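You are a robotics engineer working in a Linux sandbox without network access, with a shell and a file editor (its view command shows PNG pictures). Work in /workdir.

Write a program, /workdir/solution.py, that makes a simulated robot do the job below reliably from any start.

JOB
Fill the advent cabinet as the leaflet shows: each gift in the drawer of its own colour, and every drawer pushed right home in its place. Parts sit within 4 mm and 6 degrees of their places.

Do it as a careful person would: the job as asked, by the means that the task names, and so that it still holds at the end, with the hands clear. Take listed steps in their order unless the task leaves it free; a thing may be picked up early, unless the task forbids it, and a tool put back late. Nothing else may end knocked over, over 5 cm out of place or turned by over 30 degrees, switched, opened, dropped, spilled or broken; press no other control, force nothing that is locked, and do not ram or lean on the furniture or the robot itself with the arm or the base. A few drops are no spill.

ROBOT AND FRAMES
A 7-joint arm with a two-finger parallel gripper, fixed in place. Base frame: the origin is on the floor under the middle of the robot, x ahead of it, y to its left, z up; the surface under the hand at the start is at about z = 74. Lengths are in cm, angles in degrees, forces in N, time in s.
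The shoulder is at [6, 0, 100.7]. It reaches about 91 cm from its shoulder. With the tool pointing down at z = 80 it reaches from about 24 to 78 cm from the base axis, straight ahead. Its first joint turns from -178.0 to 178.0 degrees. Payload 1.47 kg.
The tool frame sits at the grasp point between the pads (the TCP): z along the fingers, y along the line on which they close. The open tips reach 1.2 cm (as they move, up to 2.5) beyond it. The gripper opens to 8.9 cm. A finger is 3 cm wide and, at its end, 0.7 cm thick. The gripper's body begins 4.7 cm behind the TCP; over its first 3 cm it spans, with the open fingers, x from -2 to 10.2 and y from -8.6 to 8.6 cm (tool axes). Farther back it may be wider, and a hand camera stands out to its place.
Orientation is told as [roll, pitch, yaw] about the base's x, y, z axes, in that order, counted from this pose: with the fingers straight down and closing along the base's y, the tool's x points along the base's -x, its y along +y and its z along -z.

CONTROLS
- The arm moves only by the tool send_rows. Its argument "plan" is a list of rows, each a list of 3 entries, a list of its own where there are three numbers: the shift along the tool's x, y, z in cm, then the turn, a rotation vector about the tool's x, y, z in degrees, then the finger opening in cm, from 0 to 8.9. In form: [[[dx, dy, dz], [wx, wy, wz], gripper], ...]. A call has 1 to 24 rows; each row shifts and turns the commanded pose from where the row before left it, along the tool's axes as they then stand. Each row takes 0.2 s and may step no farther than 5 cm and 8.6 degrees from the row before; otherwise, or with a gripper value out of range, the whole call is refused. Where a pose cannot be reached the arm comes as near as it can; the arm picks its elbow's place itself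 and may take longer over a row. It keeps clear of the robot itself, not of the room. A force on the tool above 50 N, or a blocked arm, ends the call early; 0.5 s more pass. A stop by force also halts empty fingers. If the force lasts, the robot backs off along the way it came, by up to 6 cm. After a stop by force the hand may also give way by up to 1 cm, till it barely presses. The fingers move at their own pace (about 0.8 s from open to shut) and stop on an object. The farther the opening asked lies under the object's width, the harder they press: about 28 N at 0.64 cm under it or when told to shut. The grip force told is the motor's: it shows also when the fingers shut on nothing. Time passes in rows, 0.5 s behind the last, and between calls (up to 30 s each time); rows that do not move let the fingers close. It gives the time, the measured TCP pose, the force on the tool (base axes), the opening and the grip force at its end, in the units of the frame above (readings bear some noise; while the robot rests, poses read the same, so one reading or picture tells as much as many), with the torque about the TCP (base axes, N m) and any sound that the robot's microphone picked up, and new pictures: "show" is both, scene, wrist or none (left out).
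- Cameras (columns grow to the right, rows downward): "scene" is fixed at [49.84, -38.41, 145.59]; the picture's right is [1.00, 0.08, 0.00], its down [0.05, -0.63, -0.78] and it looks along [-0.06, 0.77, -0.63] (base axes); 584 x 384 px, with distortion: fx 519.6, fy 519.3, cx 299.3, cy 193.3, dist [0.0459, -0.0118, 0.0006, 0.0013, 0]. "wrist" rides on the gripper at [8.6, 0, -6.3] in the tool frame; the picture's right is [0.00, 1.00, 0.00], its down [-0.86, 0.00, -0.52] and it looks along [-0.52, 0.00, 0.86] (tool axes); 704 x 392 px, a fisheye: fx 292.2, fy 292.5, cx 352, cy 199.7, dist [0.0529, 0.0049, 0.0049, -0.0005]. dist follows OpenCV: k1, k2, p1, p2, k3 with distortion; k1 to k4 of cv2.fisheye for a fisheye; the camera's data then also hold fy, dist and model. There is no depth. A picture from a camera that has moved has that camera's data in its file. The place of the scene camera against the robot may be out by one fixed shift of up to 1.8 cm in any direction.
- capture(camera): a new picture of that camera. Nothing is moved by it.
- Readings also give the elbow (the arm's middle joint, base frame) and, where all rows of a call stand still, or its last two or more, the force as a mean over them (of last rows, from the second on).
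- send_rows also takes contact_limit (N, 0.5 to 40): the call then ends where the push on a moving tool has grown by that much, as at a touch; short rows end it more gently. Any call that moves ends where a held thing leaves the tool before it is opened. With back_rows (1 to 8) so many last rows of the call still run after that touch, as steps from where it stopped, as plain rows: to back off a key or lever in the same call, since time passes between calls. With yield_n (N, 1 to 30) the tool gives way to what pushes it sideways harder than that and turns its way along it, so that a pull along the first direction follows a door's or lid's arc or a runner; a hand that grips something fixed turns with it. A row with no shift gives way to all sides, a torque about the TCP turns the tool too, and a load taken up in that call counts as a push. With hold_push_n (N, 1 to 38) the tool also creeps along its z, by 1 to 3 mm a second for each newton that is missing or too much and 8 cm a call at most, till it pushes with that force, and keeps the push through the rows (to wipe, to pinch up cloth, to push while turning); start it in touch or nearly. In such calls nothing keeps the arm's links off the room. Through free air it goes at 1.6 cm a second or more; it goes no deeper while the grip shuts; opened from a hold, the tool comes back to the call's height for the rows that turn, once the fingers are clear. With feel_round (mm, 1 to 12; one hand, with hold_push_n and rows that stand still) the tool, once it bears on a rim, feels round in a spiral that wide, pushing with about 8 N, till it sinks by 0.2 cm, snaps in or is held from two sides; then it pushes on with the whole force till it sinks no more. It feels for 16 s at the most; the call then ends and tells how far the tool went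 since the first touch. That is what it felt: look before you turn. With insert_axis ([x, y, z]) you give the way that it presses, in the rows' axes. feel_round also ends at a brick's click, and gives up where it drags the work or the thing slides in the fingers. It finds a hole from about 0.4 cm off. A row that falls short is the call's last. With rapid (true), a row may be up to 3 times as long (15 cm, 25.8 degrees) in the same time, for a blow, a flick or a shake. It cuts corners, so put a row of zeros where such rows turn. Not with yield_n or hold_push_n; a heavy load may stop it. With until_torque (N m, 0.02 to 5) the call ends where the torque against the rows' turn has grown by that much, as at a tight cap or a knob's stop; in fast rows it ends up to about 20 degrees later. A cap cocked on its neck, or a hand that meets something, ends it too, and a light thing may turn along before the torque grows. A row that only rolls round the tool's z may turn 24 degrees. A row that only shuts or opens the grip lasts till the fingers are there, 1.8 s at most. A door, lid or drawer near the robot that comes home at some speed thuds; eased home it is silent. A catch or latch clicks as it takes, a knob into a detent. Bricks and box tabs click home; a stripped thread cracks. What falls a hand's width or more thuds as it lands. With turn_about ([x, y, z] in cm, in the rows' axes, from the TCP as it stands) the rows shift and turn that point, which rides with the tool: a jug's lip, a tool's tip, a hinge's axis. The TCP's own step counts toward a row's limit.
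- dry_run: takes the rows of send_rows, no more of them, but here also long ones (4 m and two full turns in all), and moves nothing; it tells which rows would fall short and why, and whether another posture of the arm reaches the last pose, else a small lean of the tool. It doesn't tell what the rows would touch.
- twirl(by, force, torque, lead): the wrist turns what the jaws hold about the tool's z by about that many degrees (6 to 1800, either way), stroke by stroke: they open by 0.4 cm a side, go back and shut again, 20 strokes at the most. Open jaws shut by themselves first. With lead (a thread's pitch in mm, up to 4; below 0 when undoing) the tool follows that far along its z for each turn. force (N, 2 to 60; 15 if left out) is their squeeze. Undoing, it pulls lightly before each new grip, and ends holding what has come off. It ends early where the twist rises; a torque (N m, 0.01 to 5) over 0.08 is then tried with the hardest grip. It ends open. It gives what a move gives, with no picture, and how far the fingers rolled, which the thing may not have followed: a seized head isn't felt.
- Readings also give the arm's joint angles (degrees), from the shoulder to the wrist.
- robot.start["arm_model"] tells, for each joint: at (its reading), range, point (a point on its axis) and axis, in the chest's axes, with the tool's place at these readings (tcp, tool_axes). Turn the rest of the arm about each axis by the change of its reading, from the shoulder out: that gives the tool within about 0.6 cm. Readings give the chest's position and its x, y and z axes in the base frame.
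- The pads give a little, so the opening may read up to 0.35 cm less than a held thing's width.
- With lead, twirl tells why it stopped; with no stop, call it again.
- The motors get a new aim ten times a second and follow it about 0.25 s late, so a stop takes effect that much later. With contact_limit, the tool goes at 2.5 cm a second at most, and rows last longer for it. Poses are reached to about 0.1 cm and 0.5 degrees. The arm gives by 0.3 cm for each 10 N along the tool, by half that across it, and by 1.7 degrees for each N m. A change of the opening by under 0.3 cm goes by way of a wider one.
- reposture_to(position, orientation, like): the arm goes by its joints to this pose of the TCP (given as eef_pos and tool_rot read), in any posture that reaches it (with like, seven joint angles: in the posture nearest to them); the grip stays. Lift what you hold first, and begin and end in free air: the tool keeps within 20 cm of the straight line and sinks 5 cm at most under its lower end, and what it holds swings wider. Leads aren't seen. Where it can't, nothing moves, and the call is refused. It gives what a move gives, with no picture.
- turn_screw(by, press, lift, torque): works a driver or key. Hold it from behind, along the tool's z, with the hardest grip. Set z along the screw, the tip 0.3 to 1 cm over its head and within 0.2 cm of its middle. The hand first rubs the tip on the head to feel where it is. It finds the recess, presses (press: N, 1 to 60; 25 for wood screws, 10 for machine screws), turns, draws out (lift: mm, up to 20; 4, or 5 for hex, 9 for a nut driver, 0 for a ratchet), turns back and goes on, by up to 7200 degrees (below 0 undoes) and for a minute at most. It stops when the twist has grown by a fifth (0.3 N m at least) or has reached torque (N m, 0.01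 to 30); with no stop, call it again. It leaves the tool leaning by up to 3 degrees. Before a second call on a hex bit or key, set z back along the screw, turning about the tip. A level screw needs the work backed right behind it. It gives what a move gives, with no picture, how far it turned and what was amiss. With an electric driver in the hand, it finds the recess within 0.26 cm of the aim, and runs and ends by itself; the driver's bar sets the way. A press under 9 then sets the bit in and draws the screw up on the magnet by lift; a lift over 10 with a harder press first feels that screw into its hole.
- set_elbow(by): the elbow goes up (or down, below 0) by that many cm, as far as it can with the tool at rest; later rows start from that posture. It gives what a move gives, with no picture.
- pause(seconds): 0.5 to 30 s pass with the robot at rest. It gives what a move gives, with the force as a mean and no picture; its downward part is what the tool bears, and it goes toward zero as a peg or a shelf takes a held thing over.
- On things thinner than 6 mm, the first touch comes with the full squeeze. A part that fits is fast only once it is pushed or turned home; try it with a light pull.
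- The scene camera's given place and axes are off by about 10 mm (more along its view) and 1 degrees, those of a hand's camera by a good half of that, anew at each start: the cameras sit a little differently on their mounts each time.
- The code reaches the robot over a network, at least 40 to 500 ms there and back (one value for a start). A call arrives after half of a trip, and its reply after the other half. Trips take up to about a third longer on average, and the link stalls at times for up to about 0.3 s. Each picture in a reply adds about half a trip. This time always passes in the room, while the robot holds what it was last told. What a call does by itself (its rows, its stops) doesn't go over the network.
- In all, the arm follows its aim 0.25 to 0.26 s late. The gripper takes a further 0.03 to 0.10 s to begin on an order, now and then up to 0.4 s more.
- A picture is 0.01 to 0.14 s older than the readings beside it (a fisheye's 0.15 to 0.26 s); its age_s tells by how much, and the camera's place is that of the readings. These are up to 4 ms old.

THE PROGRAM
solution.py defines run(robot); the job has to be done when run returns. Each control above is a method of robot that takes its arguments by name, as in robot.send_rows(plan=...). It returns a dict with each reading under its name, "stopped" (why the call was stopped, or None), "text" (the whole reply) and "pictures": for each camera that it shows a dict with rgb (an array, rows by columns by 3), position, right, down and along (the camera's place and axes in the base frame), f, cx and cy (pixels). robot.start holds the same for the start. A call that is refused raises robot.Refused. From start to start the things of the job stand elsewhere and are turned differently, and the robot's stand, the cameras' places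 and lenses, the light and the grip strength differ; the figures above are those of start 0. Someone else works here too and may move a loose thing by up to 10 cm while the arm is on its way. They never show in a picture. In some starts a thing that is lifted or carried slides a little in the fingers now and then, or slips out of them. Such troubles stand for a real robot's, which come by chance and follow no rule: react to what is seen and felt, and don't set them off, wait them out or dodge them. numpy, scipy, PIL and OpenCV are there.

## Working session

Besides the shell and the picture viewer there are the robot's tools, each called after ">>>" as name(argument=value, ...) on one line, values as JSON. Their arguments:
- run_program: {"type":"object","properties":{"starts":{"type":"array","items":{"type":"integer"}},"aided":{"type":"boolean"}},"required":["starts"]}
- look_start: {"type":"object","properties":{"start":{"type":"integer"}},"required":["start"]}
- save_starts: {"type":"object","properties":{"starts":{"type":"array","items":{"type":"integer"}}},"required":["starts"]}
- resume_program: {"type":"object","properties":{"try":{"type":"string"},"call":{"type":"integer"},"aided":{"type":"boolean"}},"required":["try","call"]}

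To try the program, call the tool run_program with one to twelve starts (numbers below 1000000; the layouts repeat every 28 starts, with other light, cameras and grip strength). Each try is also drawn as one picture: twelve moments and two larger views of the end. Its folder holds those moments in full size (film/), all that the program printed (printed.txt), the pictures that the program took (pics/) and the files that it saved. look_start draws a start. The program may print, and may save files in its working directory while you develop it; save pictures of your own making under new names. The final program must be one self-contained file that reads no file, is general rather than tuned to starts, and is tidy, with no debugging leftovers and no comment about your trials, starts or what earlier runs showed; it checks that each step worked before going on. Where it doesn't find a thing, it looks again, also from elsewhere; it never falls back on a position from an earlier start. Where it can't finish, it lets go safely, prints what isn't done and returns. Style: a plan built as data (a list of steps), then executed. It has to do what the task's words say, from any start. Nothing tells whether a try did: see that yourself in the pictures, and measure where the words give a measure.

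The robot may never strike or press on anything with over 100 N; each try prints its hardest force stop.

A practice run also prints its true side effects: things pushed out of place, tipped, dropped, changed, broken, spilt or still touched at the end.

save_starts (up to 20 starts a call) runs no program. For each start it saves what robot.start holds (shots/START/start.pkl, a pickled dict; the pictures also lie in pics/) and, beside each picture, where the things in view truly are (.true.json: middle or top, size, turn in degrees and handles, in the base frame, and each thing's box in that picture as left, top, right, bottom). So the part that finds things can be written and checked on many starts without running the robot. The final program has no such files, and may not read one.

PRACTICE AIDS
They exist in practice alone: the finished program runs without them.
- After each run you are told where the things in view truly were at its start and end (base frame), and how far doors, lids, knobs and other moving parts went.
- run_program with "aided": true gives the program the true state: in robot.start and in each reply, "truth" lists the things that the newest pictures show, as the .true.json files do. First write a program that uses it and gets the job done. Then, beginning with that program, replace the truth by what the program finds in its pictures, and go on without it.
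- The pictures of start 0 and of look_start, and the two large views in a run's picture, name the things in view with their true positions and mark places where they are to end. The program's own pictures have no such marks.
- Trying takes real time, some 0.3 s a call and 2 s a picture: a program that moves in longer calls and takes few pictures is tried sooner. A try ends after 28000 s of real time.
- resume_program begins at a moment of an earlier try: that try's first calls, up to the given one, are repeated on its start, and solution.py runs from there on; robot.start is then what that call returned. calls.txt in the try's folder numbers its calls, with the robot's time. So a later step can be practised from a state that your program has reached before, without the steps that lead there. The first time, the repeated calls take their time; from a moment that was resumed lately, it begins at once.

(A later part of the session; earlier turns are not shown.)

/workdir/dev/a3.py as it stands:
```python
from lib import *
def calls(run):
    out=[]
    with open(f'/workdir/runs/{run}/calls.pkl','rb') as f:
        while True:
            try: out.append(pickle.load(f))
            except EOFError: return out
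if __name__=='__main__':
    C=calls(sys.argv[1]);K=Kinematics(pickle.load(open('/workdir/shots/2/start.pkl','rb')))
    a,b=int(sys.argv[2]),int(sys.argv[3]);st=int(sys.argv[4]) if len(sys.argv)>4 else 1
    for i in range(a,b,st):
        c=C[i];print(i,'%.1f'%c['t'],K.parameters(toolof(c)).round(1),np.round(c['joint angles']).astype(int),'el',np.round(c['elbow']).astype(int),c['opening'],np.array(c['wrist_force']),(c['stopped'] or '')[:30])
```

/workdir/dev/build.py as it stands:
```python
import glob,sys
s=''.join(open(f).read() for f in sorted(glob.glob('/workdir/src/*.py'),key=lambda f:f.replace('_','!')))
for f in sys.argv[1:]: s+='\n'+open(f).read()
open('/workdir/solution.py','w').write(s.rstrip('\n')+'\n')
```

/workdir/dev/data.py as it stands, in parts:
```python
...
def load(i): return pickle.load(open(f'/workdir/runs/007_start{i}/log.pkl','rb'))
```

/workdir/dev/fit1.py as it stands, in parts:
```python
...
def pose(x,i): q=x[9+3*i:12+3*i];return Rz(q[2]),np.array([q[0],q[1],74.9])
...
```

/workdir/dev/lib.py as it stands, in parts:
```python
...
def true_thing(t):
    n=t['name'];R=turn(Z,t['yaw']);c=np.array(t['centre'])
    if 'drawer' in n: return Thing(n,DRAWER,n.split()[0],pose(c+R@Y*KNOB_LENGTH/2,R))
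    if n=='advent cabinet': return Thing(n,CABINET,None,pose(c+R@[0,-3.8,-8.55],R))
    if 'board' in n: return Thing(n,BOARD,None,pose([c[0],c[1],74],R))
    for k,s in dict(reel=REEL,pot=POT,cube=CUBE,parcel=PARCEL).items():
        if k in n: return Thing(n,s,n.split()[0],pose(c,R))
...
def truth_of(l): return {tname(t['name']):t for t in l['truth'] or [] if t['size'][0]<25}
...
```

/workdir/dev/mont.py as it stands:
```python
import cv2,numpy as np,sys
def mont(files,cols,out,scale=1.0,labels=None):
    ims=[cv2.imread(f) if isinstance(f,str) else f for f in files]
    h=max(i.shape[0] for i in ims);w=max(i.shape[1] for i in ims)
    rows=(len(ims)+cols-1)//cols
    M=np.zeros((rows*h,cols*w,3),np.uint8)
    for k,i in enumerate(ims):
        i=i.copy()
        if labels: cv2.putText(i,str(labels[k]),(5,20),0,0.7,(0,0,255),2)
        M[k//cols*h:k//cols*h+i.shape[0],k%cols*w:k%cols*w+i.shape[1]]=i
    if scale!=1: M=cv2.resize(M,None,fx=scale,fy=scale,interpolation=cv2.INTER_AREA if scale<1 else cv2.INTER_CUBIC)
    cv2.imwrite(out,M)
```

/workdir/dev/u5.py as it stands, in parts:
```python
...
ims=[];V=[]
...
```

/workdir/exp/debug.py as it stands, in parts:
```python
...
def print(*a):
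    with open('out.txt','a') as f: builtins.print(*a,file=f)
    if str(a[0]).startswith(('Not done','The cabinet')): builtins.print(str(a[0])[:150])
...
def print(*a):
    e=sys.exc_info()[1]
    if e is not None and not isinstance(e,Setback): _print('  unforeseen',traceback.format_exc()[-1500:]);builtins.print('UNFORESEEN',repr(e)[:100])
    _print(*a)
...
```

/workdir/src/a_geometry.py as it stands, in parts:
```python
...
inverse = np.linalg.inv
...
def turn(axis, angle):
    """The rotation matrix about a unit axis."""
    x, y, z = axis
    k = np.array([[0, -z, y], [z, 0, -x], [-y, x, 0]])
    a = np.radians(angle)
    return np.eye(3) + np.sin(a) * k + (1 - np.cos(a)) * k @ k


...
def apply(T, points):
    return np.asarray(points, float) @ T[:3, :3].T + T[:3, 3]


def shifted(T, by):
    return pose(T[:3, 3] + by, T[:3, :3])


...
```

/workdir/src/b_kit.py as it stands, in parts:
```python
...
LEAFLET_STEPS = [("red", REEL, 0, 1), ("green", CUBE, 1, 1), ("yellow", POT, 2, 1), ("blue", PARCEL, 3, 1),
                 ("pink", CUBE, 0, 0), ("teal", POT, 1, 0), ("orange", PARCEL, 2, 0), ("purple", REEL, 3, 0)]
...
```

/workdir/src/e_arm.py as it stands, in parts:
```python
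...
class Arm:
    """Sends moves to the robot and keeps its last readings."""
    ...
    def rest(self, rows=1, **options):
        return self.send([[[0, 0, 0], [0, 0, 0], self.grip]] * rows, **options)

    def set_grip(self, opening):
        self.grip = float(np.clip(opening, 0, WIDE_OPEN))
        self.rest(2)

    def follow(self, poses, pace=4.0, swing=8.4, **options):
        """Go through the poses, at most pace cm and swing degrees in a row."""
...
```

View /tmp/v.png

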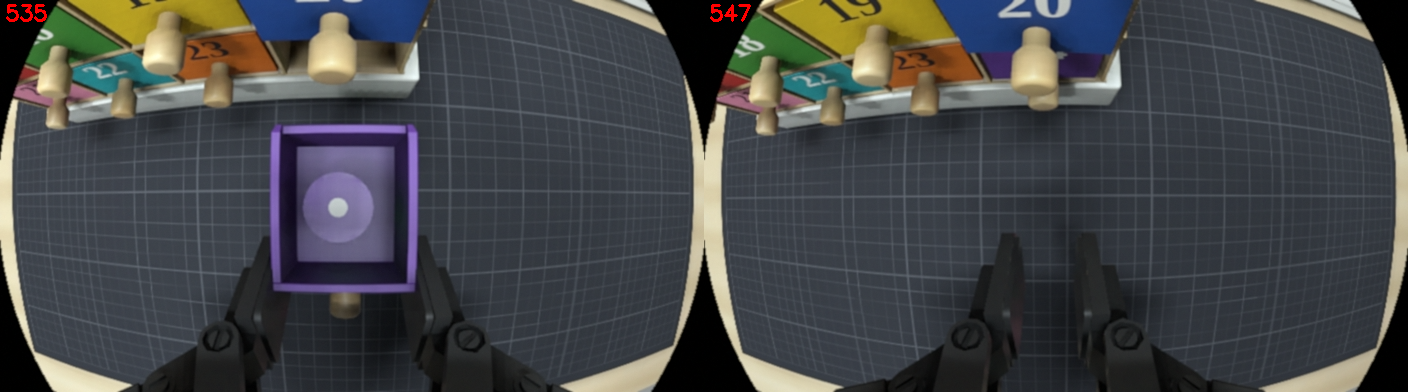

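```bash
cd /workdir; cat src/c_vision.py
```

```text
# ---------------------------------------------------------------- pictures

def ramp(value, start, width):
    return np.clip((value - start) / width + 0.5, 0, 1)


def lookup(layer, pixels):
    """A picture layer's values at an array of pixel places; zero outside."""
    flat = pixels.reshape(-1, 2).astype(np.float32)
    rows = -(-len(flat) // 1000)
    grid = np.resize(flat, (rows, min(len(flat), 1000), 2))
    values = cv2.remap(layer, grid, None, cv2.INTER_LINEAR).reshape(-1, *layer.shape[2:])
    return values[:len(flat)].reshape(pixels.shape[:-1] + layer.shape[2:])


@lru_cache(None)
def paint_table(colour):
    """A colour's soft regions, without and with glare, over half degrees of hue and half per cents of saturation."""
    layers = np.zeros((2, 202, 722), np.float32)
    for layer, regions in zip(layers, (PAINTS, GLARING_PAINTS)):
        cv2.fillPoly(layer, [(2 * np.add(regions[colour], (wrapped, 0))).astype(np.int32) for wrapped in (0, 360)], 1)
    return cv2.blur(np.dstack(layers), (7, 15))


class Camera:
    """What is learnt about the hand camera: how it really sits on its mount, and its colour cast."""

    def __init__(self):
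        self.mount = self.gain = None

    def balance(self, rgb):
        """Take the dark board in the middle of a picture for neutral grey."""
        middle = rgb[40:270, 100:-100].reshape(-1, 3).astype(float)
        value = middle.max(1)
        dark = middle[(value > 25) & (value < 100) & (middle.min(1) > 0.72 * value)]
        self.gain = dark.mean() / dark.mean(0) if len(dark) > 500 else np.ones(3)


class View:
    """A picture of the hand's fisheye camera, with the hand's pose and opening."""

    def __init__(self, picture, camera, tool, opening):
        self.camera, self.tool, self.opening = camera, tool, opening
        self.focal = np.array([picture["f"], picture["fy"]])
        self.centre = np.array([picture["cx"], picture["cy"]])
        self.dist = np.array(picture["dist"])
        if camera.mount is None:
            axes = np.array([picture["right"], picture["down"], picture["along"]]).T
            camera.mount = inverse(tool) @ pose(picture["position"], Rotation.from_matrix(axes).as_matrix())
        if camera.gain is None:
            camera.balance(picture["rgb"])
        self.rgb = (picture["rgb"] * camera.gain / 255).astype(np.float32)
        self.hsv = cv2.cvtColor(cv2.GaussianBlur(self.rgb, (0, 0), 0.7), cv2.COLOR_RGB2HSV)
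        self.glare = ramp(cv2.GaussianBlur(picture["rgb"], (0, 0), 0.7).max(2).astype(np.float32), 243, 14)
        self.paints = {}
        self.mask_fingers()

    @property
    def pose(self):
        return self.tool @ self.camera.mount

    @property
    def eye(self):
        return self.pose[:3, 3]

    def project(self, points):
        T = self.pose
        local = (points - T[:3, 3]) @ T[:3, :3]
        off = np.hypot(local[..., 0], local[..., 1]) + 1e-9
        angle = np.arctan2(off, local[..., 2])
        bent = angle * (1 + np.polyval([*self.dist[::-1], 0], np.minimum(angle, 1.6) ** 2))
        return local[..., :2] * (bent / off)[..., None] * self.focal + self.centre

    def cover(self, mask, points):
        """Clear the convex outline of the points out of a mask."""
        cv2.fillConvexPoly(mask, cv2.convexHull(self.project(points).round().astype(np.int32)), 0)

    def mask_fingers(self):
        """Work out the lens's circle without the fingers."""
        mask = np.zeros(self.rgb.shape[:2], np.float32)
        cv2.circle(mask, tuple(self.centre.astype(int).tolist()), int(self.focal[0] * 1.15), 1, -1)
        for solid in finger_solids(self.opening):
            self.cover(mask, apply(self.tool, np.vstack([solid.corners, solid.edges(1.0)[:, 0]])))
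        self.clear = cv2.erode(mask, np.ones((7, 7)), borderValue=0)

    def clear_of(self, things):
        mask = self.clear.copy()
        for thing in things:
            self.cover(mask, apply(thing.pose, thing.shape.outline))
        return cv2.erode(mask, np.ones((5, 5)))

    def paint(self, colour):
        """How well each pixel has this colour, from 0 to 1."""
        if colour not in self.paints:
            hue, saturation, value = cv2.split(self.hsv)
            if colour == "black":
                match = ramp(-value, -0.13, 0.1)
            elif colour == "dark":
                match = ramp(-saturation, -0.3, 0.15) * ramp(-value, -0.38, 0.15)
            elif colour == "white":
                match = ramp(-saturation, -0.2, 0.2) * ramp(value, 0.36, 0.15)
            elif colour == "glossy pink":
                # A flat top of this pale paint may shine white between its pink edges.
                near = cv2.dilate(cv2.erode(self.paint("pink"), np.ones((3, 3))), np.ones((51, 51)))
                shine = ramp(value, 0.85, 0.06) * ramp(-saturation, np.where(abs(wrap(hue + 20)) < 40, -0.2, -0.07), 0.04)
                match = np.maximum(self.paint("pink"), near * shine).astype(np.float32)
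            elif colour == "print":
                lines = ramp(cv2.morphologyEx(value, cv2.MORPH_BLACKHAT, np.ones((7, 7))), 0.12, 0.08)
                match = (5 * cv2.blur(lines, (25, 25))).clip(0, 1) * ramp(cv2.blur(self.paint("white"), (35, 35)), 0.3, 0.3)
            else:
                plain, glaring = cv2.split(cv2.remap(paint_table(colour), 2 * hue, 200 * saturation, cv2.INTER_LINEAR))
                match = (plain + (glaring - plain) * self.glare) * ramp(saturation * value, 0.05, 0.04)
            self.paints[colour] = match
        return self.paints[colour]


# ---------------------------------------------------------------- fitting shapes to edges

OUTLINE, TRIM, CREASES = "outline", "trim", "creases"


def hidden(origin, points, things):
    """Which points are behind one of the things."""
    behind = np.zeros(len(points), bool)
    if len(points):
        middle = points.mean(0)
        spread = np.linalg.norm(points - middle, axis=1).max()
        for other in things:
            reach = np.clip((other.place - origin) @ unit(middle - origin), 0, np.linalg.norm(middle - origin))
            if np.linalg.norm(origin + unit(middle - origin) * reach - other.place) < other.shape.radius + spread:
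                back = inverse(other.pose)
                behind |= other.shape.entries(apply(back, origin), apply(back, points)).min(0) < 0.995
    return behind


def visible_edges(thing, view, others, kind):
    """The edge points that a view should show: place, direction, a one pixel step outward, and if recessed.

    The kind is OUTLINE for the outline of what is painted, TRIM for that of the rest, or CREASES for the edges
    within what is painted. Of an unpainted thing all edges count, but of a recess only its outline.
    """
    shape, eye = thing.shape, view.eye
    origin = apply(inverse(thing.pose), eye)
    point, along, first, second = shape.edges.transpose(1, 0, 2)
    ray = point - origin
    facing = ((ray * first).sum(1) < 0).astype(int) + ((ray * second).sum(1) < 0)
    across = unit(np.cross(ray, along))
    across *= np.sign((across * (first + second)).sum(1) + 1e-9)[:, None]
    keep = (facing > 0) & (np.abs((unit(ray) * along).sum(1)) < 0.97) & ~(shape.edge_recessed & (facing == 2))
    if shape.painted:
        keep &= (shape.edge_painted == (kind != TRIM)) & ((facing == 1) | ((first * second).sum(1) < 0.5))
    keep = np.flatnonzero(keep)
    keep = keep[shape.entries(origin, (point + 0.02 * (first + second))[keep]).min(0) > 0.997]
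    if shape.painted:
        alike = [s.painted == (kind != TRIM) for s in shape.solids]
        outer = (facing[keep] == 1) & np.isinf(shape.entries(origin, (point + 0.04 * across)[keep])[alike].min(0))
        keep = keep[outer != (kind == CREASES)]
        if thing.is_base_up:
            keep = keep[np.take(alike, shape.entries(origin, (point - 0.15 * across)[keep]).argmin(0))]
    point = apply(thing.pose, point)
    if len(keep):
        keep = keep[lookup(view.clear, view.project(point[keep])) > 0.9]
        keep = keep[~hidden(eye, point[keep], others)]
    step = across * np.linalg.norm(ray, axis=1, keepdims=True) / view.focal[0]
    R = thing.pose[:3, :3]
    return point[keep], along[keep] @ R.T, step[keep] @ R.T, shape.edge_recessed[keep]


def find_edges(thing, view, others, reach, kind=OUTLINE):
    """Search across the expected edges. Gives the points, their steps, the offsets found and their weights."""
    point, along, step, recessed = visible_edges(thing, view, others, kind)
    if not len(point):
        return point, step, np.zeros(0), np.zeros(0)
    pixel = view.project(point)
    across = view.project(point + step) - pixel
    beside = 1.5 * unit(view.project(point + 0.05 * along) - pixel)
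    offsets = np.arange(-reach - 2.5, reach + 2.6, 0.5)
    lines = pixel[:, None] + across[:, None] * offsets[:, None]
    lines = np.array([lines + k * beside[:, None] for k in (-1, 0, 1)])
    rgb = lookup(view.rgb, lines).mean(0)
    slope = np.linalg.norm(rgb[:, 2:] - rgb[:, :-2], axis=2)
    before, here, after = slope[:, 3:-5], slope[:, 4:-4], slope[:, 5:-3]
    grey = rgb.mean(2)
    weight = (here >= before) * (here > after) * np.clip(here / (grey[:, 5:-5] + 0.15) / 0.08 - 0.15, 0, 1)
    weight[recessed] *= (grey[:, 4:-6] > grey[:, 6:-4])[recessed]
    if thing.colour and kind == OUTLINE and not thing.is_packed:
        strength = lookup(view.paint(thing.paint), lines).mean(0) * np.ptp(rgb, axis=2)
        inside, outside = strength[:, :-10], strength[:, 10:]
        weight = weight * np.clip((inside - outside) / (inside + outside + 0.02), 0, 1) ** 2
    offsets = offsets[5:-5]
    rows = np.arange(len(point))
    best = (weight * here ** 0.3 * np.exp(-(offsets / reach) ** 2)).argmax(1)
    a, b, c = before[rows, best], here[rows, best], after[rows, best]
    found = offsets[best] + np.clip(0.25 * (c - a) / (2 * b - a - c + 1e-9), -0.5, 0.5)
    return point, step, found, weight[rows, best]


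ANY_WAY = np.eye(6)
FLAT = ANY_WAY[:, [0, 1, 5]]


def moved(T, twist):
    """The pose shifted by twist[:3] and turned about its origin by twist[3:] (radians)."""
    return pose(T[:3, 3] + twist[:3], from_rotvec(np.degrees(twist[3:])) @ T[:3, :3])


def fit(things, views, others, reaches, freedoms=None, camera=None):
    """Move things till their edges lie on those in the views; with a camera, correct its mount too.

    A thing's freedom is a matrix whose columns are the twists that it may make.
    """
    freedoms = freedoms or [ANY_WAY] * len(things)
    starts = np.cumsum([0] + [f.shape[1] for f in freedoms])
    size = starts[-1] + (6 if camera else 0)
    damping = [np.diag(f.T @ np.diag([1, 1, 1, 10, 10, 10]) @ f) for f in freedoms]
    damping = np.diag(np.concatenate(damping + ([[3, 3, 3, 1e4, 1e4, 1e4]] if camera else [])))
    for reach in reaches:
        blocks, offsets, weights = [], [], []
        for (i, thing), view, kind in itertools.product(enumerate(things), views, (OUTLINE, TRIM)):
            if kind == TRIM and not thing.is_base_up:
                continue
            rest = [t for t in (*things, *others) if t.name != thing.name]
            point, step, found, weight = find_edges(thing, view, rest, reach, kind)
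            pull = step / (step ** 2).sum(1, keepdims=True)
            block = np.zeros((len(point), size))
            block[:, starts[i]:starts[i + 1]] = np.hstack([pull, np.cross(point - thing.place, pull)]) @ freedoms[i]
            if camera:
                R, eye = view.pose[:3, :3], view.eye
                block[:, -6:] = -np.hstack([pull @ R, np.cross(point - eye, pull) @ R])
            blocks.append(block)
            offsets.append(found)
            weights.append(weight)
        A, b, weight = np.vstack(blocks), np.concatenate(offsets), np.concatenate(weights)
        change = np.zeros(size)
        for scale in np.maximum(0.7, reach * np.array([1, 0.5, 0.25, 0.25])):
            w = weight / (1 + ((A @ change - b) / scale) ** 2)
            change = np.linalg.solve(A.T @ (A * w[:, None]) + damping, A.T @ (w * b))
        for i, thing in enumerate(things):
            thing.pose = moved(thing.pose, freedoms[i] @ change[starts[i]:starts[i + 1]])
        if camera:
            camera.mount = camera.mount @ moved(np.eye(4), change[-6:])


def edges_shown(thing, views, others, kind, tolerance=1.2):
    """For each of a thing's expected edge points, how well the views show it in its place."""
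    rest = [t for t in others if t.name != thing.name]
    found, weight = np.hstack([find_edges(thing, view, rest, 2.5, kind)[2:] for view in views])
    return np.sqrt(weight) * np.exp(-0.5 * (found / tolerance) ** 2)


def edge_support(thing, views, others, kinds=(OUTLINE,), tolerance=1.2):
    """The share of a thing's expected edges that the views show in their place."""
    shown = np.concatenate([edges_shown(thing, views, others, kind, tolerance) for kind in kinds])
    return shown.sum() / (len(shown) + 5)


# ---------------------------------------------------------------- comparing silhouettes with colours

DISC = np.array([(x, y, 0) for x in np.linspace(-1, 1, 23) for y in np.linspace(-1, 1, 23) if x * x + y * y <= 1])

Overlap = namedtuple("Overlap", "cover trim stray seen")


def silhouette(part, view, others, size=1.15):
    """Points on a disc over a part, as a view sees it: which meet the part, which its paint, and which count."""
    shape, back = part.shape, inverse(part.pose)
    others = [t for t in others if t.name != part.name]
    points = part.place + size * shape.radius * DISC @ align(Z, unit(part.place - view.eye)).T
    entries = shape.entries(apply(back, view.eye), apply(back, points))
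    hit = np.isfinite(entries.min(0))
    painted = hit & np.array([s.painted for s in shape.solids])[entries.argmin(0)]
    rays = points - view.eye
    free = lookup(view.clear, view.project(points)) > 0.9
    free &= ~hidden(view.eye, view.eye + rays * np.where(hit, entries.min(0), 1)[:, None], others)
    free &= painted | ~hidden(view.eye, view.eye + 1.5 * rays, [t for t in others if t.colour == part.colour])
    return points, hit, painted, free


def overlap(part, views, others):
    """Compare a part's expected silhouette with its colour in the views.

    Gives the overlap over the union; how much of its knob, base or ribbon has the colour of that, less a half,
    and how much the part's own instead; and the number of views' worth seen.
    """
    common = union = trim = stray = trim_area = seen = 0
    for view in views:
        points, hit, painted, free = silhouette(part, view, others)
        pixels = view.project(points)
        paint = lookup(view.paint(part.paint), pixels)
        weight = (30 / np.linalg.norm(part.place - view.eye)) ** 2
        common += weight * (paint * painted)[free].sum()
        union += weight * np.maximum(paint * (painted | ~hit | (part.shape is not PARCEL)), painted)[free].sum()
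        seen += (painted & free).sum() / max(40, painted.sum())
        trimmed = free & hit & ~painted
        if trimmed.any():
            trim += weight * (lookup(view.paint(part.shape.solids[-1].finish), pixels[trimmed]) - 0.5).sum()
            stray += weight * paint[trimmed].sum()
            trim_area += weight * trimmed.sum()
    return Overlap(common / (union + 1), trim / (trim_area + 10), stray / (trim_area + 10), seen)


def centre_on_colour(part, views, others):
    """Shift a part over the table till its silhouette has the same middle as the patch of its colour."""
    for _ in range(3):
        shift, total = np.zeros(3), 0.1
        for view in views:
            points, _, painted, free = silhouette(part, view, others, 1.3)
            shown, expected = lookup(view.paint(part.paint), view.project(points)) * free, painted & free
            if shown.sum() > 5 and expected.sum() > 5:
                step, ray = shown @ points / shown.sum() - points[expected].mean(0), unit(part.place - view.eye)
                weight = expected.sum() * ray[2] ** 2 / np.linalg.norm(part.place - view.eye) ** 2
                shift, total = shift + 100 * weight * (step - ray * step[2] / ray[2]), total + 100 * weight
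        part.pose = shifted(part.pose, shift / total)
```

```bash
cd /workdir/dev; cat > cabpics.py <<'EOF'
import sys,json,glob,cv2,numpy as np
from mont import mont
run=sys.argv[1];c=np.array(eval(sys.argv[2]));ims=[];lab=[]
for f in sorted(glob.glob(f'/workdir/runs/{run}/pics/*_wrist.json')):
    j=json.load(open(f));p=np.array(j['position']);n=int(f.split('/')[-1].split('_')[0])
    if j['along'][2]<-.99 and np.linalg.norm(p[:2]-c)<14.5 and (abs(p[2]-95.8)<.6 or abs(p[2]-91.5)<.6) and int(sys.argv[3])<=n<=int(sys.argv[4]):
        ims.append(cv2.imread(f[:-4]+'png')[:150,30:674]);lab.append(n)
print(lab);mont(ims[:18],3,'/tmp/v.png',.75,lab)
EOF
python cabpics.py 033_start145 40.6,56.4 0 500
```

```text
[129, 143, 151, 192, 205, 242, 255, 301, 314, 351, 363, 407, 419, 453, 465]
```

View /tmp/v.png

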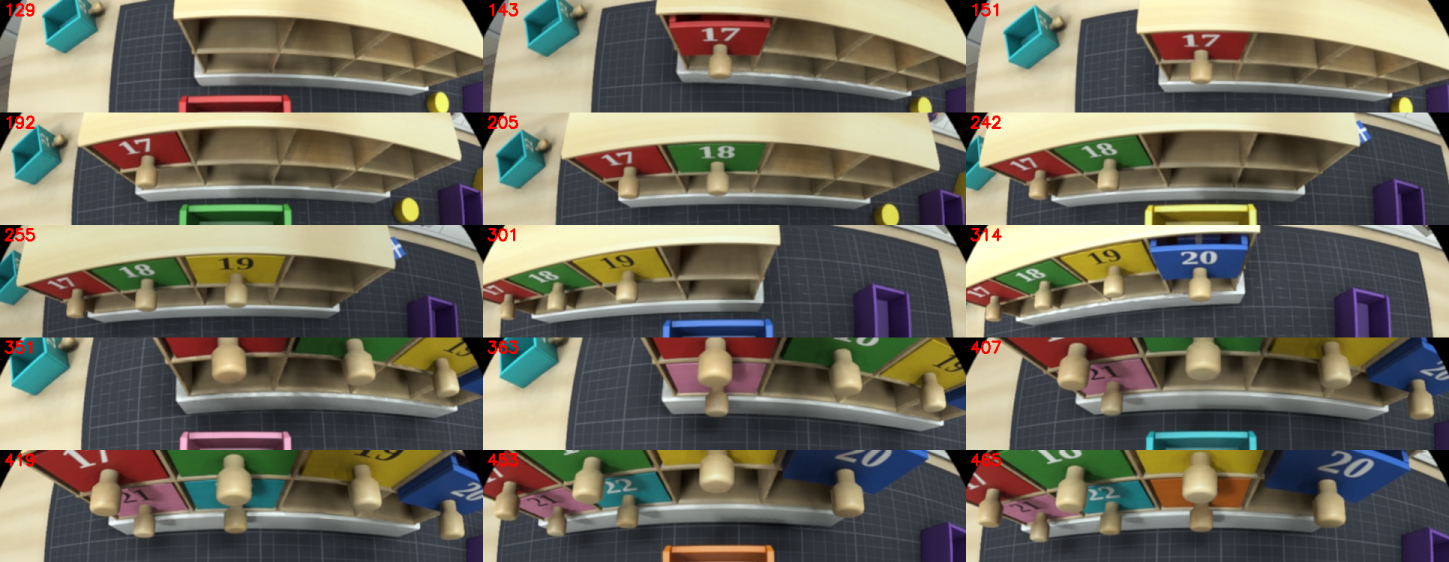

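```bash
cd /workdir/dev; sed -n 1,200p ../src/b_kit.py | grep -n "SIZE\|DEPTH\|WEIGHT\|PITCH\|def cell" | head -20; cat > q4.py <<'EOF'
from a3 import *
import re
for d in sorted(glob.glob('/workdir/runs/0[23]*_start*/out.txt')):
    run=d.split('/')[-2]
    for m in re.finditer(r'\[(\d+) c(\d+)\] cab (.*)\n.*home (\w+) drawer True (\S+)',open(d).read()):
        if float(m[5])>.22: print(run,m[1],m[2],m[3],m[4],m[5])
EOF
python q4.py
```

```text
4:BOARD_SIZE = (62.0, 30.0, 0.9)
5:BOARD_Z = TABLE_Z + BOARD_SIZE[2]
8:DRAWER_SIZE = np.array([4.8, 5.6, 3.6])
13:CELL_PITCH = (5.34, 4.25)
18:BODY_HALF_WIDTH = 2 * CELL_PITCH[0] - PANEL / 2 + OUTER_PANEL
19:BODY_TOP, BODY_DEPTH = 11.9, 6.1
20:HOME_DEPTH = 0.15
21:CABINET_WEIGHT = 6.0   # N
30:    w, d, h = DRAWER_SIZE / 2
42:    w, deep, high = BODY_HALF_WIDTH, (0, BODY_DEPTH), (PLINTH[2], BODY_TOP)
43:    shelf = LOW_FLOOR + CELL_PITCH[1]
44:    uprights = [(-w, OUTER_PANEL - w), (w - OUTER_PANEL, w)] + [np.add(both(PANEL / 2), i * CELL_PITCH[0])
49:              box(both(w), (BODY_DEPTH - OUTER_PANEL, BODY_DEPTH), high),
50:              Solid([(x, y, z) for x, z in gable for y in (BODY_DEPTH - GABLE_THICKNESS, BODY_DEPTH)])]
58:BOARD = Shape([box(both(BOARD_SIZE[0] / 2), both(BOARD_SIZE[1] / 2), (0, BOARD_SIZE[2]))], 2.0)
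158:    return standing(gift.shape, (x, y), turn(Z, yaw), DRAWER_FLOOR - DRAWER_SIZE[2] / 2)
161:def cell(column, row):
163:    return pose(((column - 1.5) * CELL_PITCH[0], DRAWER_SIZE[1] / 2 + HOME_DEPTH,
164:                 LOW_FLOOR + row * CELL_PITCH[1] + DRAWER_SIZE[2] / 2))
```

```bash
cd /workdir/runs; grep -h "home [a-z]* drawer" 0[23]*_start*/out.txt | awk '{print ($(NF-1)>0.22)}' | sort | uniq -c; grep -B1 "home [a-z]* drawer True \(0.[3-9]\|0.2[3-9]\|[1-9]\)" 0[123]*_start*/out.txt | cut -c1-130 | head -20;  for r in 027 029 033; do echo $r; for d in ${r}_start*; do grep "^push" $d/printed.txt | sort | uniq -d | awk -v d=$d '{printf "%s:%s ", substr(d,10), $3}'; done; echo; done; grep "^push" 032*/out.txt | sort | uniq -d
```

```text
    618 0
027
103:red 108:blue 110:red 
029
115:red 120:pink 
033
135:red 137:red 138:blue 138:green 138:red 141:blue 142:green 145:blue 145:red 
```

```bash
cd /workdir/runs; p(){ awk -v a=$2 -v b=$3 'NR>=a&&NR<=b{if(t)printf "%s:%.1f ",$1,$2-t; t=$2}END{print ""}' $1/calls.txt; }; p 033_start145 129 151;  p 033_start145 192 205; p 033_start145 242 255; p 033_start145 301 314; p 033_start145 351 363; cd ../dev; OMP_NUM_THREADS=1 python - <<'EOF'
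from a3 import *
C=calls('032_start147');k=0
for i,r in enumerate(C):
    if ('push_home' in r['by'] or 'try_cell' in r['by'] or ('slide_in' in r['by'] and k)) and i<150:
        k=1;t=truth_of(r);cab=true_thing(t['cabinet']);D=true_thing(t['red drawer'])
        print(i,'%.1f'%(r['t']-C[i-1]['t']),r['by'][-4:-1],apply(inverse(cab.pose),r['eef_pos']),apply(inverse(cab.pose),D.place),r['opening'],np.array(r['wrist_force'])@cab.pose[:3,:3],(r['stopped'] or '')[:20])
EOF
```

```text
130:0.8 131:1.8 132:2.6 133:1.2 134:1.8 135:4.3 136:1.9 137:0.8 138:2.2 139:4.2 140:2.5 141:1.2 142:1.9 143:4.4 144:1.7 145:0.8 146:1.3 147:1.3 148:4.2 149:1.9 150:1.3 151:0.8 
193:0.8 194:1.3 195:1.3 196:4.2 197:1.4 198:1.2 199:0.8 200:5.7 201:4.6 202:0.8 203:1.8 204:0.8 205:2.2 
243:1.2 244:1.8 245:4.5 246:1.4 247:0.8 248:1.3 249:0.8 250:1.3 251:4.2 252:2.0 253:1.2 254:0.8 255:5.7 
302:5.8 303:3.8 304:0.8 305:1.9 306:2.5 307:3.2 308:1.2 309:1.0 310:1.7 311:0.8 312:2.0 313:2.5 314:1.6 
352:1.4 353:1.2 354:0.8 355:5.6 356:1.8 357:0.8 358:1.8 359:2.2 360:3.3 361:1.2 362:1.0 363:1.4 
98 1.0 ['look', 'picture', 'rest'] [-8.08 -9.74 11.08] [-8.06 -6.33  9.75] 4.79 [-0.57  0.57  0.3 ] 
99 2.3 ['try_cell', 'move', 'follow'] [-8.13 -6.57 10.99] [-8.12 -3.15  9.65] 4.79 [-0.49  0.49 -0.9 ] 
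100 2.5 ['try_cell', 'move', 'follow'] [-8.17 -5.44 10.93] [-8.12 -2.02  9.55] 4.79 [ 0.49 -0.21 -0.1 ] 
101 3.2 ['try_cell', 'move', 'follow'] [-7.88 -2.74 11.  ] [-7.92  0.67  9.65] 4.79 [ 0.36 -0.35 -3.9 ] 
102 1.4 ['let_go', 'set_grip', 'rest'] [-7.88 -2.58 11.07] [-8.01  0.74  9.55] 5.6 [ 0.15 -0.42 -0.7 ] 
103 1.4 ['slide_in', 'move', 'follow'] [-7.9  -5.72 11.14] [-8.01  0.74  9.55] 5.64 [ 0.5  -0.49  0.2 ] 
104 1.6 ['push_home', 'set_grip', 'rest'] [-7.92 -5.69 11.16] [-8.01  0.74  9.55] 2.1 [-0.34 -0.5  -0.5 ] 
105 1.0 ['push_home', 'move', 'follow'] [-7.94 -5.69 11.17] [-8.01  0.74  9.55] 2.1 [ 0.08 -0.64  0.1 ] 
106 2.5 ['push_home', 'move', 'follow'] [-7.94 -3.01 11.12] [-8.04  2.3   9.55] 2.1 [0.14 0.29 0.1 ] 
107 2.7 ['push_home', 'move', 'follow'] [-7.97 -2.39 11.2 ] [-7.96  2.93  9.55] 2.1 [-0.42 -0.29 -0.6 ] 
108 1.8 ['push_home', 'move', 'follow'] [-7.91 -9.37 11.17] [-7.96  2.93  9.55] 2.1 [-0.14 -0.    0.5 ] 
109 1.1 ['look', 'picture', 'rest'] [-7.93 -9.38 11.15] [-7.96  2.93  9.55] 2.1 [-0.43  0.13 -0.2 ] 
```

```bash
cd /workdir/runs; p(){ awk -v a=$2 -v b=$3 'NR>=a&&NR<=b{if(t)printf "%s:%.1f ",$1,$2-t; t=$2}END{print ""}' $1/calls.txt; }; cat 033_start145/pics/143_wrist.json; echo; ls 033_start145/pics | tail -2; ls 033_start145/pics | grep wrist.png | cut -c1-3 | head -40 | tr '\n' ' '; echo; p 033_start145 95 135; p 033_start145 150 175; p 033_start145 280 335
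```

```text
{"position": [28.08, 55.09, 95.78], "right": [0.7056, -0.7086, 0.0023], "down": [-0.7084, -0.7053, 0.027], "along": [-0.0176, -0.0207, -0.9996], "f": 292.2, "cx": 352.0, "cy": 199.7, "fy": 292.5, "dist": [0.0529, 0.0049, 0.0049, -0.0005], "model": "fisheye", "age_s": 0.217}
999_wrist.json
999_wrist.png
000 004 007 009 012 015 018 020 028 046 060 078 082 090 100 109 119 120 125 129 143 151 155 162 170 179 180 186 192 205 209 216 223 232 233 239 242 255 259 261 
96:1.4 97:1.2 98:0.8 99:5.7 100:2.4 101:0.8 102:2.0 103:0.8 104:2.2 105:3.3 106:1.2 107:1.2 108:1.4 109:0.8 110:2.2 111:2.8 112:1.6 113:0.9 114:1.5 115:1.0 116:1.8 117:1.2 118:2.4 119:1.4 120:0.8 121:3.3 122:1.2 123:2.1 124:0.8 125:3.4 126:4.2 127:1.4 128:1.2 129:3.3 130:0.8 131:1.8 132:2.6 133:1.2 134:1.8 135:4.3 
151:0.8 152:5.7 153:5.4 154:5.5 155:0.8 156:0.8 157:2.0 158:0.8 159:2.2 160:3.2 161:1.3 162:1.1 163:1.4 164:0.8 165:2.2 166:2.7 167:1.4 168:0.9 169:5.8 170:1.0 171:1.2 172:0.8 173:1.1 174:4.2 175:1.4 
281:0.8 282:2.8 283:2.6 284:1.2 285:1.8 286:4.3 287:1.4 288:0.8 289:1.8 290:1.8 291:0.8 292:2.2 293:0.8 294:1.8 295:0.8 296:2.1 297:4.2 298:0.9 299:1.4 300:1.2 301:0.8 302:5.8 303:3.8 304:0.8 305:1.9 306:2.5 307:3.2 308:1.2 309:1.0 310:1.7 311:0.8 312:2.0 313:2.5 314:1.6 315:0.8 316:2.2 317:5.2 318:3.9 319:1.7 320:0.8 321:1.1 322:4.3 323:0.8 324:1.4 325:1.2 326:4.5 327:2.5 328:1.4 329:1.4 330:1.5 331:2.3 332:1.6 333:0.8 334:1.0 335:4.2 
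```

```bash
cd /workdir; cat > solution.py <<'EOF'
def run(robot):
    r=robot.start
    print(r["eef_pos"],r["tool_rot"],r["opening"],r["wrist_force"],r["ft_torque"],r["stopped"])
    robot.capture(camera="wrist")
EOF
```

```text
(no output)
```

>>> resume_program(try="033_start145", call=105)

```text
start 145: the program ran to its end; ended at 230 s after 1 calls; force stops 0; side effects: drawer is still touched; picture: runs/037_start145/film.png
truly, at the start (base frame, cm): advent cabinet middle [43.7, 57.9, 83.3], turned 39.0 degrees; red drawer middle [30.9, 60.9, 76.7], turned 121.0 degrees; red ribbon reel middle [23.2, 63.8, 75.8], turned -54.0 degrees; green drawer middle [47.5, 26.6, 76.7], turned 76.0 degrees; green ink cube middle [40.2, 42.6, 75.8], turned 141.0 degrees; yellow drawer middle [63.2, 30.0, 76.7], turned 4.0 degrees; yellow glitter pot middle [47.2, 41.4, 75.9], turned -60.0 degrees; blue drawer middle [8.3, 57.8, 76.4], turned 97.0 degrees; blue tiny parcel middle [57.5, 44.1, 75.8], turned -108.0 degrees; pink drawer middle [50.2, 15.0, 76.7], turned -47.0 degrees; pink ink cube middle [35.9, 34.9, 75.8], turned -123.0 degrees; teal drawer middle [24.4, 79.4, 75.8], turned 69.0 degrees; teal glitter pot middle [29.8, 30.2, 75.0], turned -73.0 degrees; orange drawer middle [19.8, 47.5, 76.7], turned 16.0 degrees; orange tiny parcel middle [72.9, 16.1, 74.9], turned -124.0 degrees; purple drawer middle [53.3, 34.3, 76.7], turned -50.0 degrees
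truly, at the end (base frame, cm): advent cabinet middle [40.3, 55.8, 83.5], turned -47.0 degrees; red drawer middle [31.5, 58.5, 84.7], turned -45.0 degrees; red ribbon reel middle [32.3, 59.3, 84.2], turned 147.0 degrees; green drawer middle [47.5, 26.6, 76.7], turned 76.0 degrees; green ink cube middle [41.1, 33.1, 75.8], turned 43.0 degrees; yellow drawer middle [63.2, 30.0, 76.7], turned 4.0 degrees; yellow glitter pot middle [47.2, 41.4, 75.9], turned -60.0 degrees; blue drawer middle [8.3, 57.8, 76.4], turned 97.0 degrees; blue tiny parcel middle [57.5, 44.1, 75.8], turned -108.0 degrees; pink drawer middle [50.2, 15.0, 76.7], turned -47.0 degrees; pink ink cube middle [35.9, 34.9, 75.8], turned -123.0 degrees; teal drawer middle [24.4, 79.4, 75.8], turned 69.0 degrees; teal glitter pot middle [29.8, 30.2, 75.0], turned -73.0 degrees; orange drawer middle [19.8, 47.5, 76.7], turned 16.0 degrees; orange tiny parcel middle [72.9, 16.1, 74.9], turned -124.0 degrees; purple drawer middle [53.3, 34.3, 76.7], turned -50.0 degrees
[29.73, 56.68, 86.07] [-0.2, 30.0, -135.2] 4.8 [-1.7, 1.3, -2.7] [-0.09, 0.08, 0.11] None
```

```bash
cd /workdir/dev; sed -n 1,58p ../src/b_kit.py; cat > q5.py <<'EOF'
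from a3 import *
rows=[]
for d in sorted(glob.glob(f'/workdir/runs/{sys.argv[1]}_start*')):
    run=d.split('/')[-1];C=calls(run)
    for i,r in enumerate(C[:-8]):
        if 'try_cell' in r['by'] and 'let_go' in C[i+1]['by']:
            k=max(j for j in range(i) if 'picture' in C[j]['by']);e=min(j for j in range(i,len(C)) if 'picture' in C[j]['by'])
            ts=[truth_of(C[j]) for j in (k,i,e)]
            if not all('cabinet' in t for t in ts): continue
            cab=[true_thing(t['cabinet']).pose for t in ts];R=cab[0][:3,:3]
            p=apply(inverse(cab[0]),r['eef_pos']);col=round(p[0]/5.34+1.5);row=int(p[2]>9)
            n=[c for c,_,cc,rr in LEAFLET_STEPS if (cc,rr)==(col,row)][0]+' drawer'
            if n not in ts[1] or n not in ts[2]: continue
            z0=ts[2][n]['centre'][2]
            rows.append((int(run.split('start')[1]),col,row,ts[0][n]['centre'][2]-z0+r['eef_pos'][2]-C[k]['eef_pos'][2],ts[1][n]['centre'][2]-z0,r['eef_pos'][2]-C[i-1]['eef_pos'][2],*(np.array(r['wrist_force'])@R),((cab[1]-cab[0])[:3,3]@R)[1],((cab[2]-cab[0])[:3,3]@R)[1],ts[0][n]['tilt']))
A=np.array(rows);print(len(A));print('start col row zpred ztrue dz Fx Fy Fz cabdy_slide cabdy_end tilt');print(A.mean(0),A.std(0))
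for lo,hi in ((-1,-.05),(-.05,.03),(.03,.08),(.08,.13),(.13,.18),(.18,.25),(.25,1)):
    m=(A[:,3]>lo)&(A[:,3]<=hi);print(lo,hi,m.sum(),A[m].mean(0)[[4,5,7,8,9,10]],np.abs(A[m,6]).mean().round(2))
print(A[np.argsort(-A[:,10])][:8])
EOF
OMP_NUM_THREADS=1 timeout 400 python q5.py '0[23][26]'
```

```text
# ---------------------------------------------------------------- the kit and its surroundings

TABLE_Z = 74.0
BOARD_SIZE = (62.0, 30.0, 0.9)
BOARD_Z = TABLE_Z + BOARD_SIZE[2]

# A drawer's origin is the middle of its box; its knob points along -y.
DRAWER_SIZE = np.array([4.8, 5.6, 3.6])
DRAWER_WALL, DRAWER_FLOOR = 0.3, 0.4
KNOB_LENGTH, KNOB_DIAMETER, KNOB_Z = 1.8, 1.3, -0.7

# The cabinet's origin is under the middle of its front; y points into the cells.
CELL_PITCH = (5.34, 4.25)
PANEL, OUTER_PANEL = 0.3, 0.4
PLINTH = (23.4, 7.9, 3.0)
PLINTH_LIP = 0.15
LOW_FLOOR = 3.55
BODY_HALF_WIDTH = 2 * CELL_PITCH[0] - PANEL / 2 + OUTER_PANEL
BODY_TOP, BODY_DEPTH = 11.9, 6.1
HOME_DEPTH = 0.15
CABINET_WEIGHT = 6.0   # N
GABLE_THICKNESS, EAVES, GABLE_TOP = 0.4, 12.65, 17.1


def both(half):
    return -half, half


def drawer_shape():
    w, d, h = DRAWER_SIZE / 2
    t = DRAWER_WALL
    wall = [(w - t, -d), (w, -d), (w, d - 0.4), (w - 0.11, d), (w - t, d)]
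    sides = [Solid([(side * x, y, z) for x, y in wall for z in both(h)], PAINT) for side in (-1, 1)]
    return Shape(sides + [box(both(w), (-d, t - d), both(h), PAINT),
                          box(both(w - 0.11), (d - t, d), (-h, h - 0.25), PAINT),
                          box(both(w - t), both(d), (-h, DRAWER_FLOOR - h), PAINT),
                          cylinder(0.8, (d, d + 0.6), KNOB, -Y, Z * KNOB_Z),
                          cylinder(KNOB_DIAMETER, (d + 0.6, d + KNOB_LENGTH), KNOB, -Y, Z * KNOB_Z)], 0.61)


def cabinet_shape():
    w, deep, high = BODY_HALF_WIDTH, (0, BODY_DEPTH), (PLINTH[2], BODY_TOP)
    shelf = LOW_FLOOR + CELL_PITCH[1]
    uprights = [(-w, OUTER_PANEL - w), (w - OUTER_PANEL, w)] + [np.add(both(PANEL / 2), i * CELL_PITCH[0])
                                                                for i in (-1, 0, 1)]
    shelves = [(PLINTH[2] - 0.01, LOW_FLOOR), (shelf - PANEL, shelf), (BODY_TOP - PANEL, BODY_TOP)]
    gable = [(-w, BODY_TOP), (w, BODY_TOP), (-w, EAVES), (w, EAVES), (0, GABLE_TOP)]
    solids = [box(both(PLINTH[0] / 2), (-PLINTH_LIP, PLINTH[1] - PLINTH_LIP), (0, PLINTH[2])),
              box(both(w), (BODY_DEPTH - OUTER_PANEL, BODY_DEPTH), high),
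              Solid([(x, y, z) for x, z in gable for y in (BODY_DEPTH - GABLE_THICKNESS, BODY_DEPTH)])]
    solids += [box(x, deep, high) for x in uprights] + [box(both(w), deep, z) for z in shelves]
    return Shape(solids, 1.03, box(both(w - 0.2), (-0.05, 1), (LOW_FLOOR - 0.1, BODY_TOP - 0.15)))


DRAWER = drawer_shape()
CABINET = cabinet_shape()
TABLE = Shape([box(both(200), both(200), (-10, 0))], 400)
BOARD = Shape([box(both(BOARD_SIZE[0] / 2), both(BOARD_SIZE[1] / 2), (0, BOARD_SIZE[2]))], 2.0)Traceback (most recent call last):
  File "/workdir/dev/q5.py", line 4, in <module>
    run=d.split('/')[-1];C=calls(run)
                           ~~~~~^^^^^
  File "/workdir/dev/a3.py", line 4, in calls
    with open(f'/workdir/runs/{run}/calls.pkl','rb') as f:
         ~~~~^^^^^^^^^^^^^^^^^^^^^^^^^^^^^^^^^^^^^^^
FileNotFoundError: [Errno 2] No such file or directory: '/workdir/runs/036_start147/calls.pkl'
```

```bash
cd /workdir/dev; sed -i "s#_start\*')):#_start*/calls.pkl')):#; s#run=d.split('/')\[-1\]#run=d.split('/')[-2]#" q5.py; OMP_NUM_THREADS=1 timeout 500 python q5.py '0[23][0-9]'
```

```text
302
start col row zpred ztrue dz Fx Fy Fz cabdy_slide cabdy_end tilt
[81.07  1.5   0.5   0.11  0.1   0.01  0.05 -0.22 -0.94  0.02  0.01  0.44] [38.53  1.12  0.5   0.08  0.07  0.08  0.98  0.67  1.21  0.06  0.04  1.01]
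-1 -0.05 8 [ 0.01 -0.05 -0.13  0.24  0.    0.01] 0.76
-0.05 0.03 38 [ 0.01 -0.07 -0.14  0.19  0.    0.  ] 0.58
0.03 0.08 61 [ 0.07 -0.02  0.12 -0.42  0.    0.01] 0.74
0.08 0.13 82 [ 0.1   0.01 -0.28 -1.04  0.01  0.01] 0.71
0.13 0.18 57 [ 0.12  0.03 -0.17 -1.17  0.01  0.  ] 0.73
0.18 0.25 43 [ 0.17  0.05 -0.54 -2.1   0.06  0.02] 0.81
0.25 1 13 [ 0.26  0.13 -0.87 -1.81  0.19  0.03] 0.87
[[ 83.     3.     1.     0.11   0.1   -0.04   2.97   1.27  -1.3    0.36   0.36   1.  ]
 [ 76.     0.     1.     0.25   0.2    0.08  -1.7   -1.27  -1.3    0.35   0.28   0.  ]
 [ 82.     0.     1.     0.27   0.2    0.2   -2.33  -0.64  -2.     0.35   0.28   0.  ]
 [ 71.     0.     1.     0.14   0.2   -0.05  -0.07  -1.2   -2.3    0.14   0.14   0.  ]
 [ 37.     3.     1.     0.24   0.2    0.11   0.49   0.07  -3.6    0.14   0.14   0.  ]
 [127.     3.     0.     0.17   0.2   -0.04   0.28   0.29  -3.     0.14   0.14   0.  ]
 [133.     0.     1.     0.11   0.2    0.06  -1.5   -1.3   -2.     0.1    0.1    0.  ]
 [ 41.     3.     1.     0.24   0.2    0.08   1.4   -0.5   -3.     0.2    0.1    0.  ]]
```

```bash
cd /workdir; cat > exp/push.py <<'EOF'

def run(robot):
    np.set_printoptions(precision=2,suppress=True,linewidth=200)
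    arm=Arm(robot);arm.grip=0;R=turn(Z,-45)
    def show(tag):
        arm.rest(3);r=arm.reading;t={x['name']:x for x in r['truth']};c,d=t['advent cabinet'],t['red drawer']
        print(tag,arm.pose[:3,3]@R,np.array(r.get('mean force'))@R,r['opening'],'cab',np.array(c['centre'])@R,c['yaw'],c['tilt'],'dr',np.array(d['centre'])@R,d['yaw'],d['tilt'])
    show('start');arm.set_grip(5.6);show('open');T=arm.pose
    arm.follow([shifted(T,R@Y*-3.1)],1.5);show('back');arm.set_grip(2.1)
    for y in (-2.1,-1.6,-1.1,-.5,0,.3):
        arm.follow([shifted(T,R@Y*y)],.35,contact_limit=5);show(y)
EOF
python dev/build.py exp/push.py
```

```text
(no output)
```

>>> resume_program(try="033_start145", call=105, aided=true)

```text
start 145: the program ran to its end; ended at 251 s after 18 calls; force stops 0; side effects: none; picture: runs/038_start145/film.png
truly, at the start (base frame, cm): advent cabinet middle [43.7, 57.9, 83.3], turned 39.0 degrees; red drawer middle [30.9, 60.9, 76.7], turned 121.0 degrees; red ribbon reel middle [23.2, 63.8, 75.8], turned -54.0 degrees; green drawer middle [47.5, 26.6, 76.7], turned 76.0 degrees; green ink cube middle [40.2, 42.6, 75.8], turned 141.0 degrees; yellow drawer middle [63.2, 30.0, 76.7], turned 4.0 degrees; yellow glitter pot middle [47.2, 41.4, 75.9], turned -60.0 degrees; blue drawer middle [8.3, 57.8, 76.4], turned 97.0 degrees; blue tiny parcel middle [57.5, 44.1, 75.8], turned -108.0 degrees; pink drawer middle [50.2, 15.0, 76.7], turned -47.0 degrees; pink ink cube middle [35.9, 34.9, 75.8], turned -123.0 degrees; teal drawer middle [24.4, 79.4, 75.8], turned 69.0 degrees; teal glitter pot middle [29.8, 30.2, 75.0], turned -73.0 degrees; orange drawer middle [19.8, 47.5, 76.7], turned 16.0 degrees; orange tiny parcel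 middle [72.9, 16.1, 74.9], turned -124.0 degrees; purple drawer middle [53.3, 34.3, 76.7], turned -50.0 degrees
truly, at the end (base frame, cm): advent cabinet middle [40.3, 55.8, 83.5], turned -47.0 degrees; red drawer middle [33.1, 60.1, 84.5], turned -45.0 degrees; green drawer middle [47.5, 26.6, 76.7], turned 76.0 degrees; green ink cube middle [41.1, 33.1, 75.8], turned 43.0 degrees; yellow drawer middle [63.2, 30.0, 76.7], turned 4.0 degrees; yellow glitter pot middle [47.2, 41.4, 75.9], turned -60.0 degrees; blue drawer middle [8.3, 57.8, 76.4], turned 97.0 degrees; blue tiny parcel middle [57.5, 44.1, 75.8], turned -108.0 degrees; pink drawer middle [50.2, 15.0, 76.7], turned -47.0 degrees; pink ink cube middle [35.9, 34.9, 75.8], turned -123.0 degrees; teal drawer middle [24.4, 79.4, 75.8], turned 69.0 degrees; teal glitter pot middle [29.8, 30.2, 75.0], turned -73.0 degrees; orange drawer middle [19.8, 47.5, 76.7], turned 16.0 degrees; orange tiny parcel middle [72.9, 16.1, 74.9], turned -124.0 degrees; purple drawer middle [53.3, 34.3, 76.7], turned -50.0 degrees; purple ribbon reel middle [38.1, 23.3, 75.4], turned 145.0 degrees
start [-19.05  61.09  86.06] [-2.09 -0.69 -2.39] 4.8 cab [-10.96  67.95  83.5 ] -47.0 0 dr [-19.02  63.57  84.7 ] -45.0 0
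open [-19.04  61.12  86.1 ] [-0.05 -0.12  0.07] 5.65 cab [-11.03  67.88  83.5 ] -47.0 0 dr [-19.02  63.43  84.4 ] -44.0 4
back [-19.05  58.19  86.03] [-0.27 -0.08 -0.06] 5.65 cab [-11.03  67.88  83.5 ] -47.0 0 dr [-19.02  63.43  84.4 ] -44.0 4
-2.1 [-19.1   58.94  86.05] [ 0.13 -0.11 -0.18] 2.12 cab [-10.96  67.95  83.5 ] -47.0 0 dr [-19.09  63.5   84.4 ] -44.0 4
-1.6 [-19.    59.52  86.06] [-0.2   0.16 -0.02] 2.12 cab [-10.96  67.95  83.5 ] -47.0 0 dr [-19.02  63.99  84.5 ] -45.0 1
-1.1 [-19.12  59.93  86.17] [ 0.    0.21 -0.22] 2.12 cab [-10.96  67.95  83.5 ] -47.0 0 dr [-19.09  64.49  84.5 ] -45.0 0
-0.5 [-19.02  60.68  86.11] [ 0.08 -0.1   0.  ] 2.12 cab [-10.96  67.95  83.5 ] -47.0 0 dr [-19.09  65.2   84.5 ] -45.0 0
0 [-19.06  61.19  86.13] [ 0.23 -0.18  0.11] 2.12 cab [-10.96  67.95  83.5 ] -47.0 0 dr [-19.02  65.69  84.5 ] -45.0 0
0.3 [-19.04  61.4   86.03] [ 0.02 -0.05  0.3 ] 2.12 cab [-10.96  67.95  83.5 ] -47.0 0 dr [-19.09  65.9   84.5 ] -45.0 0
```

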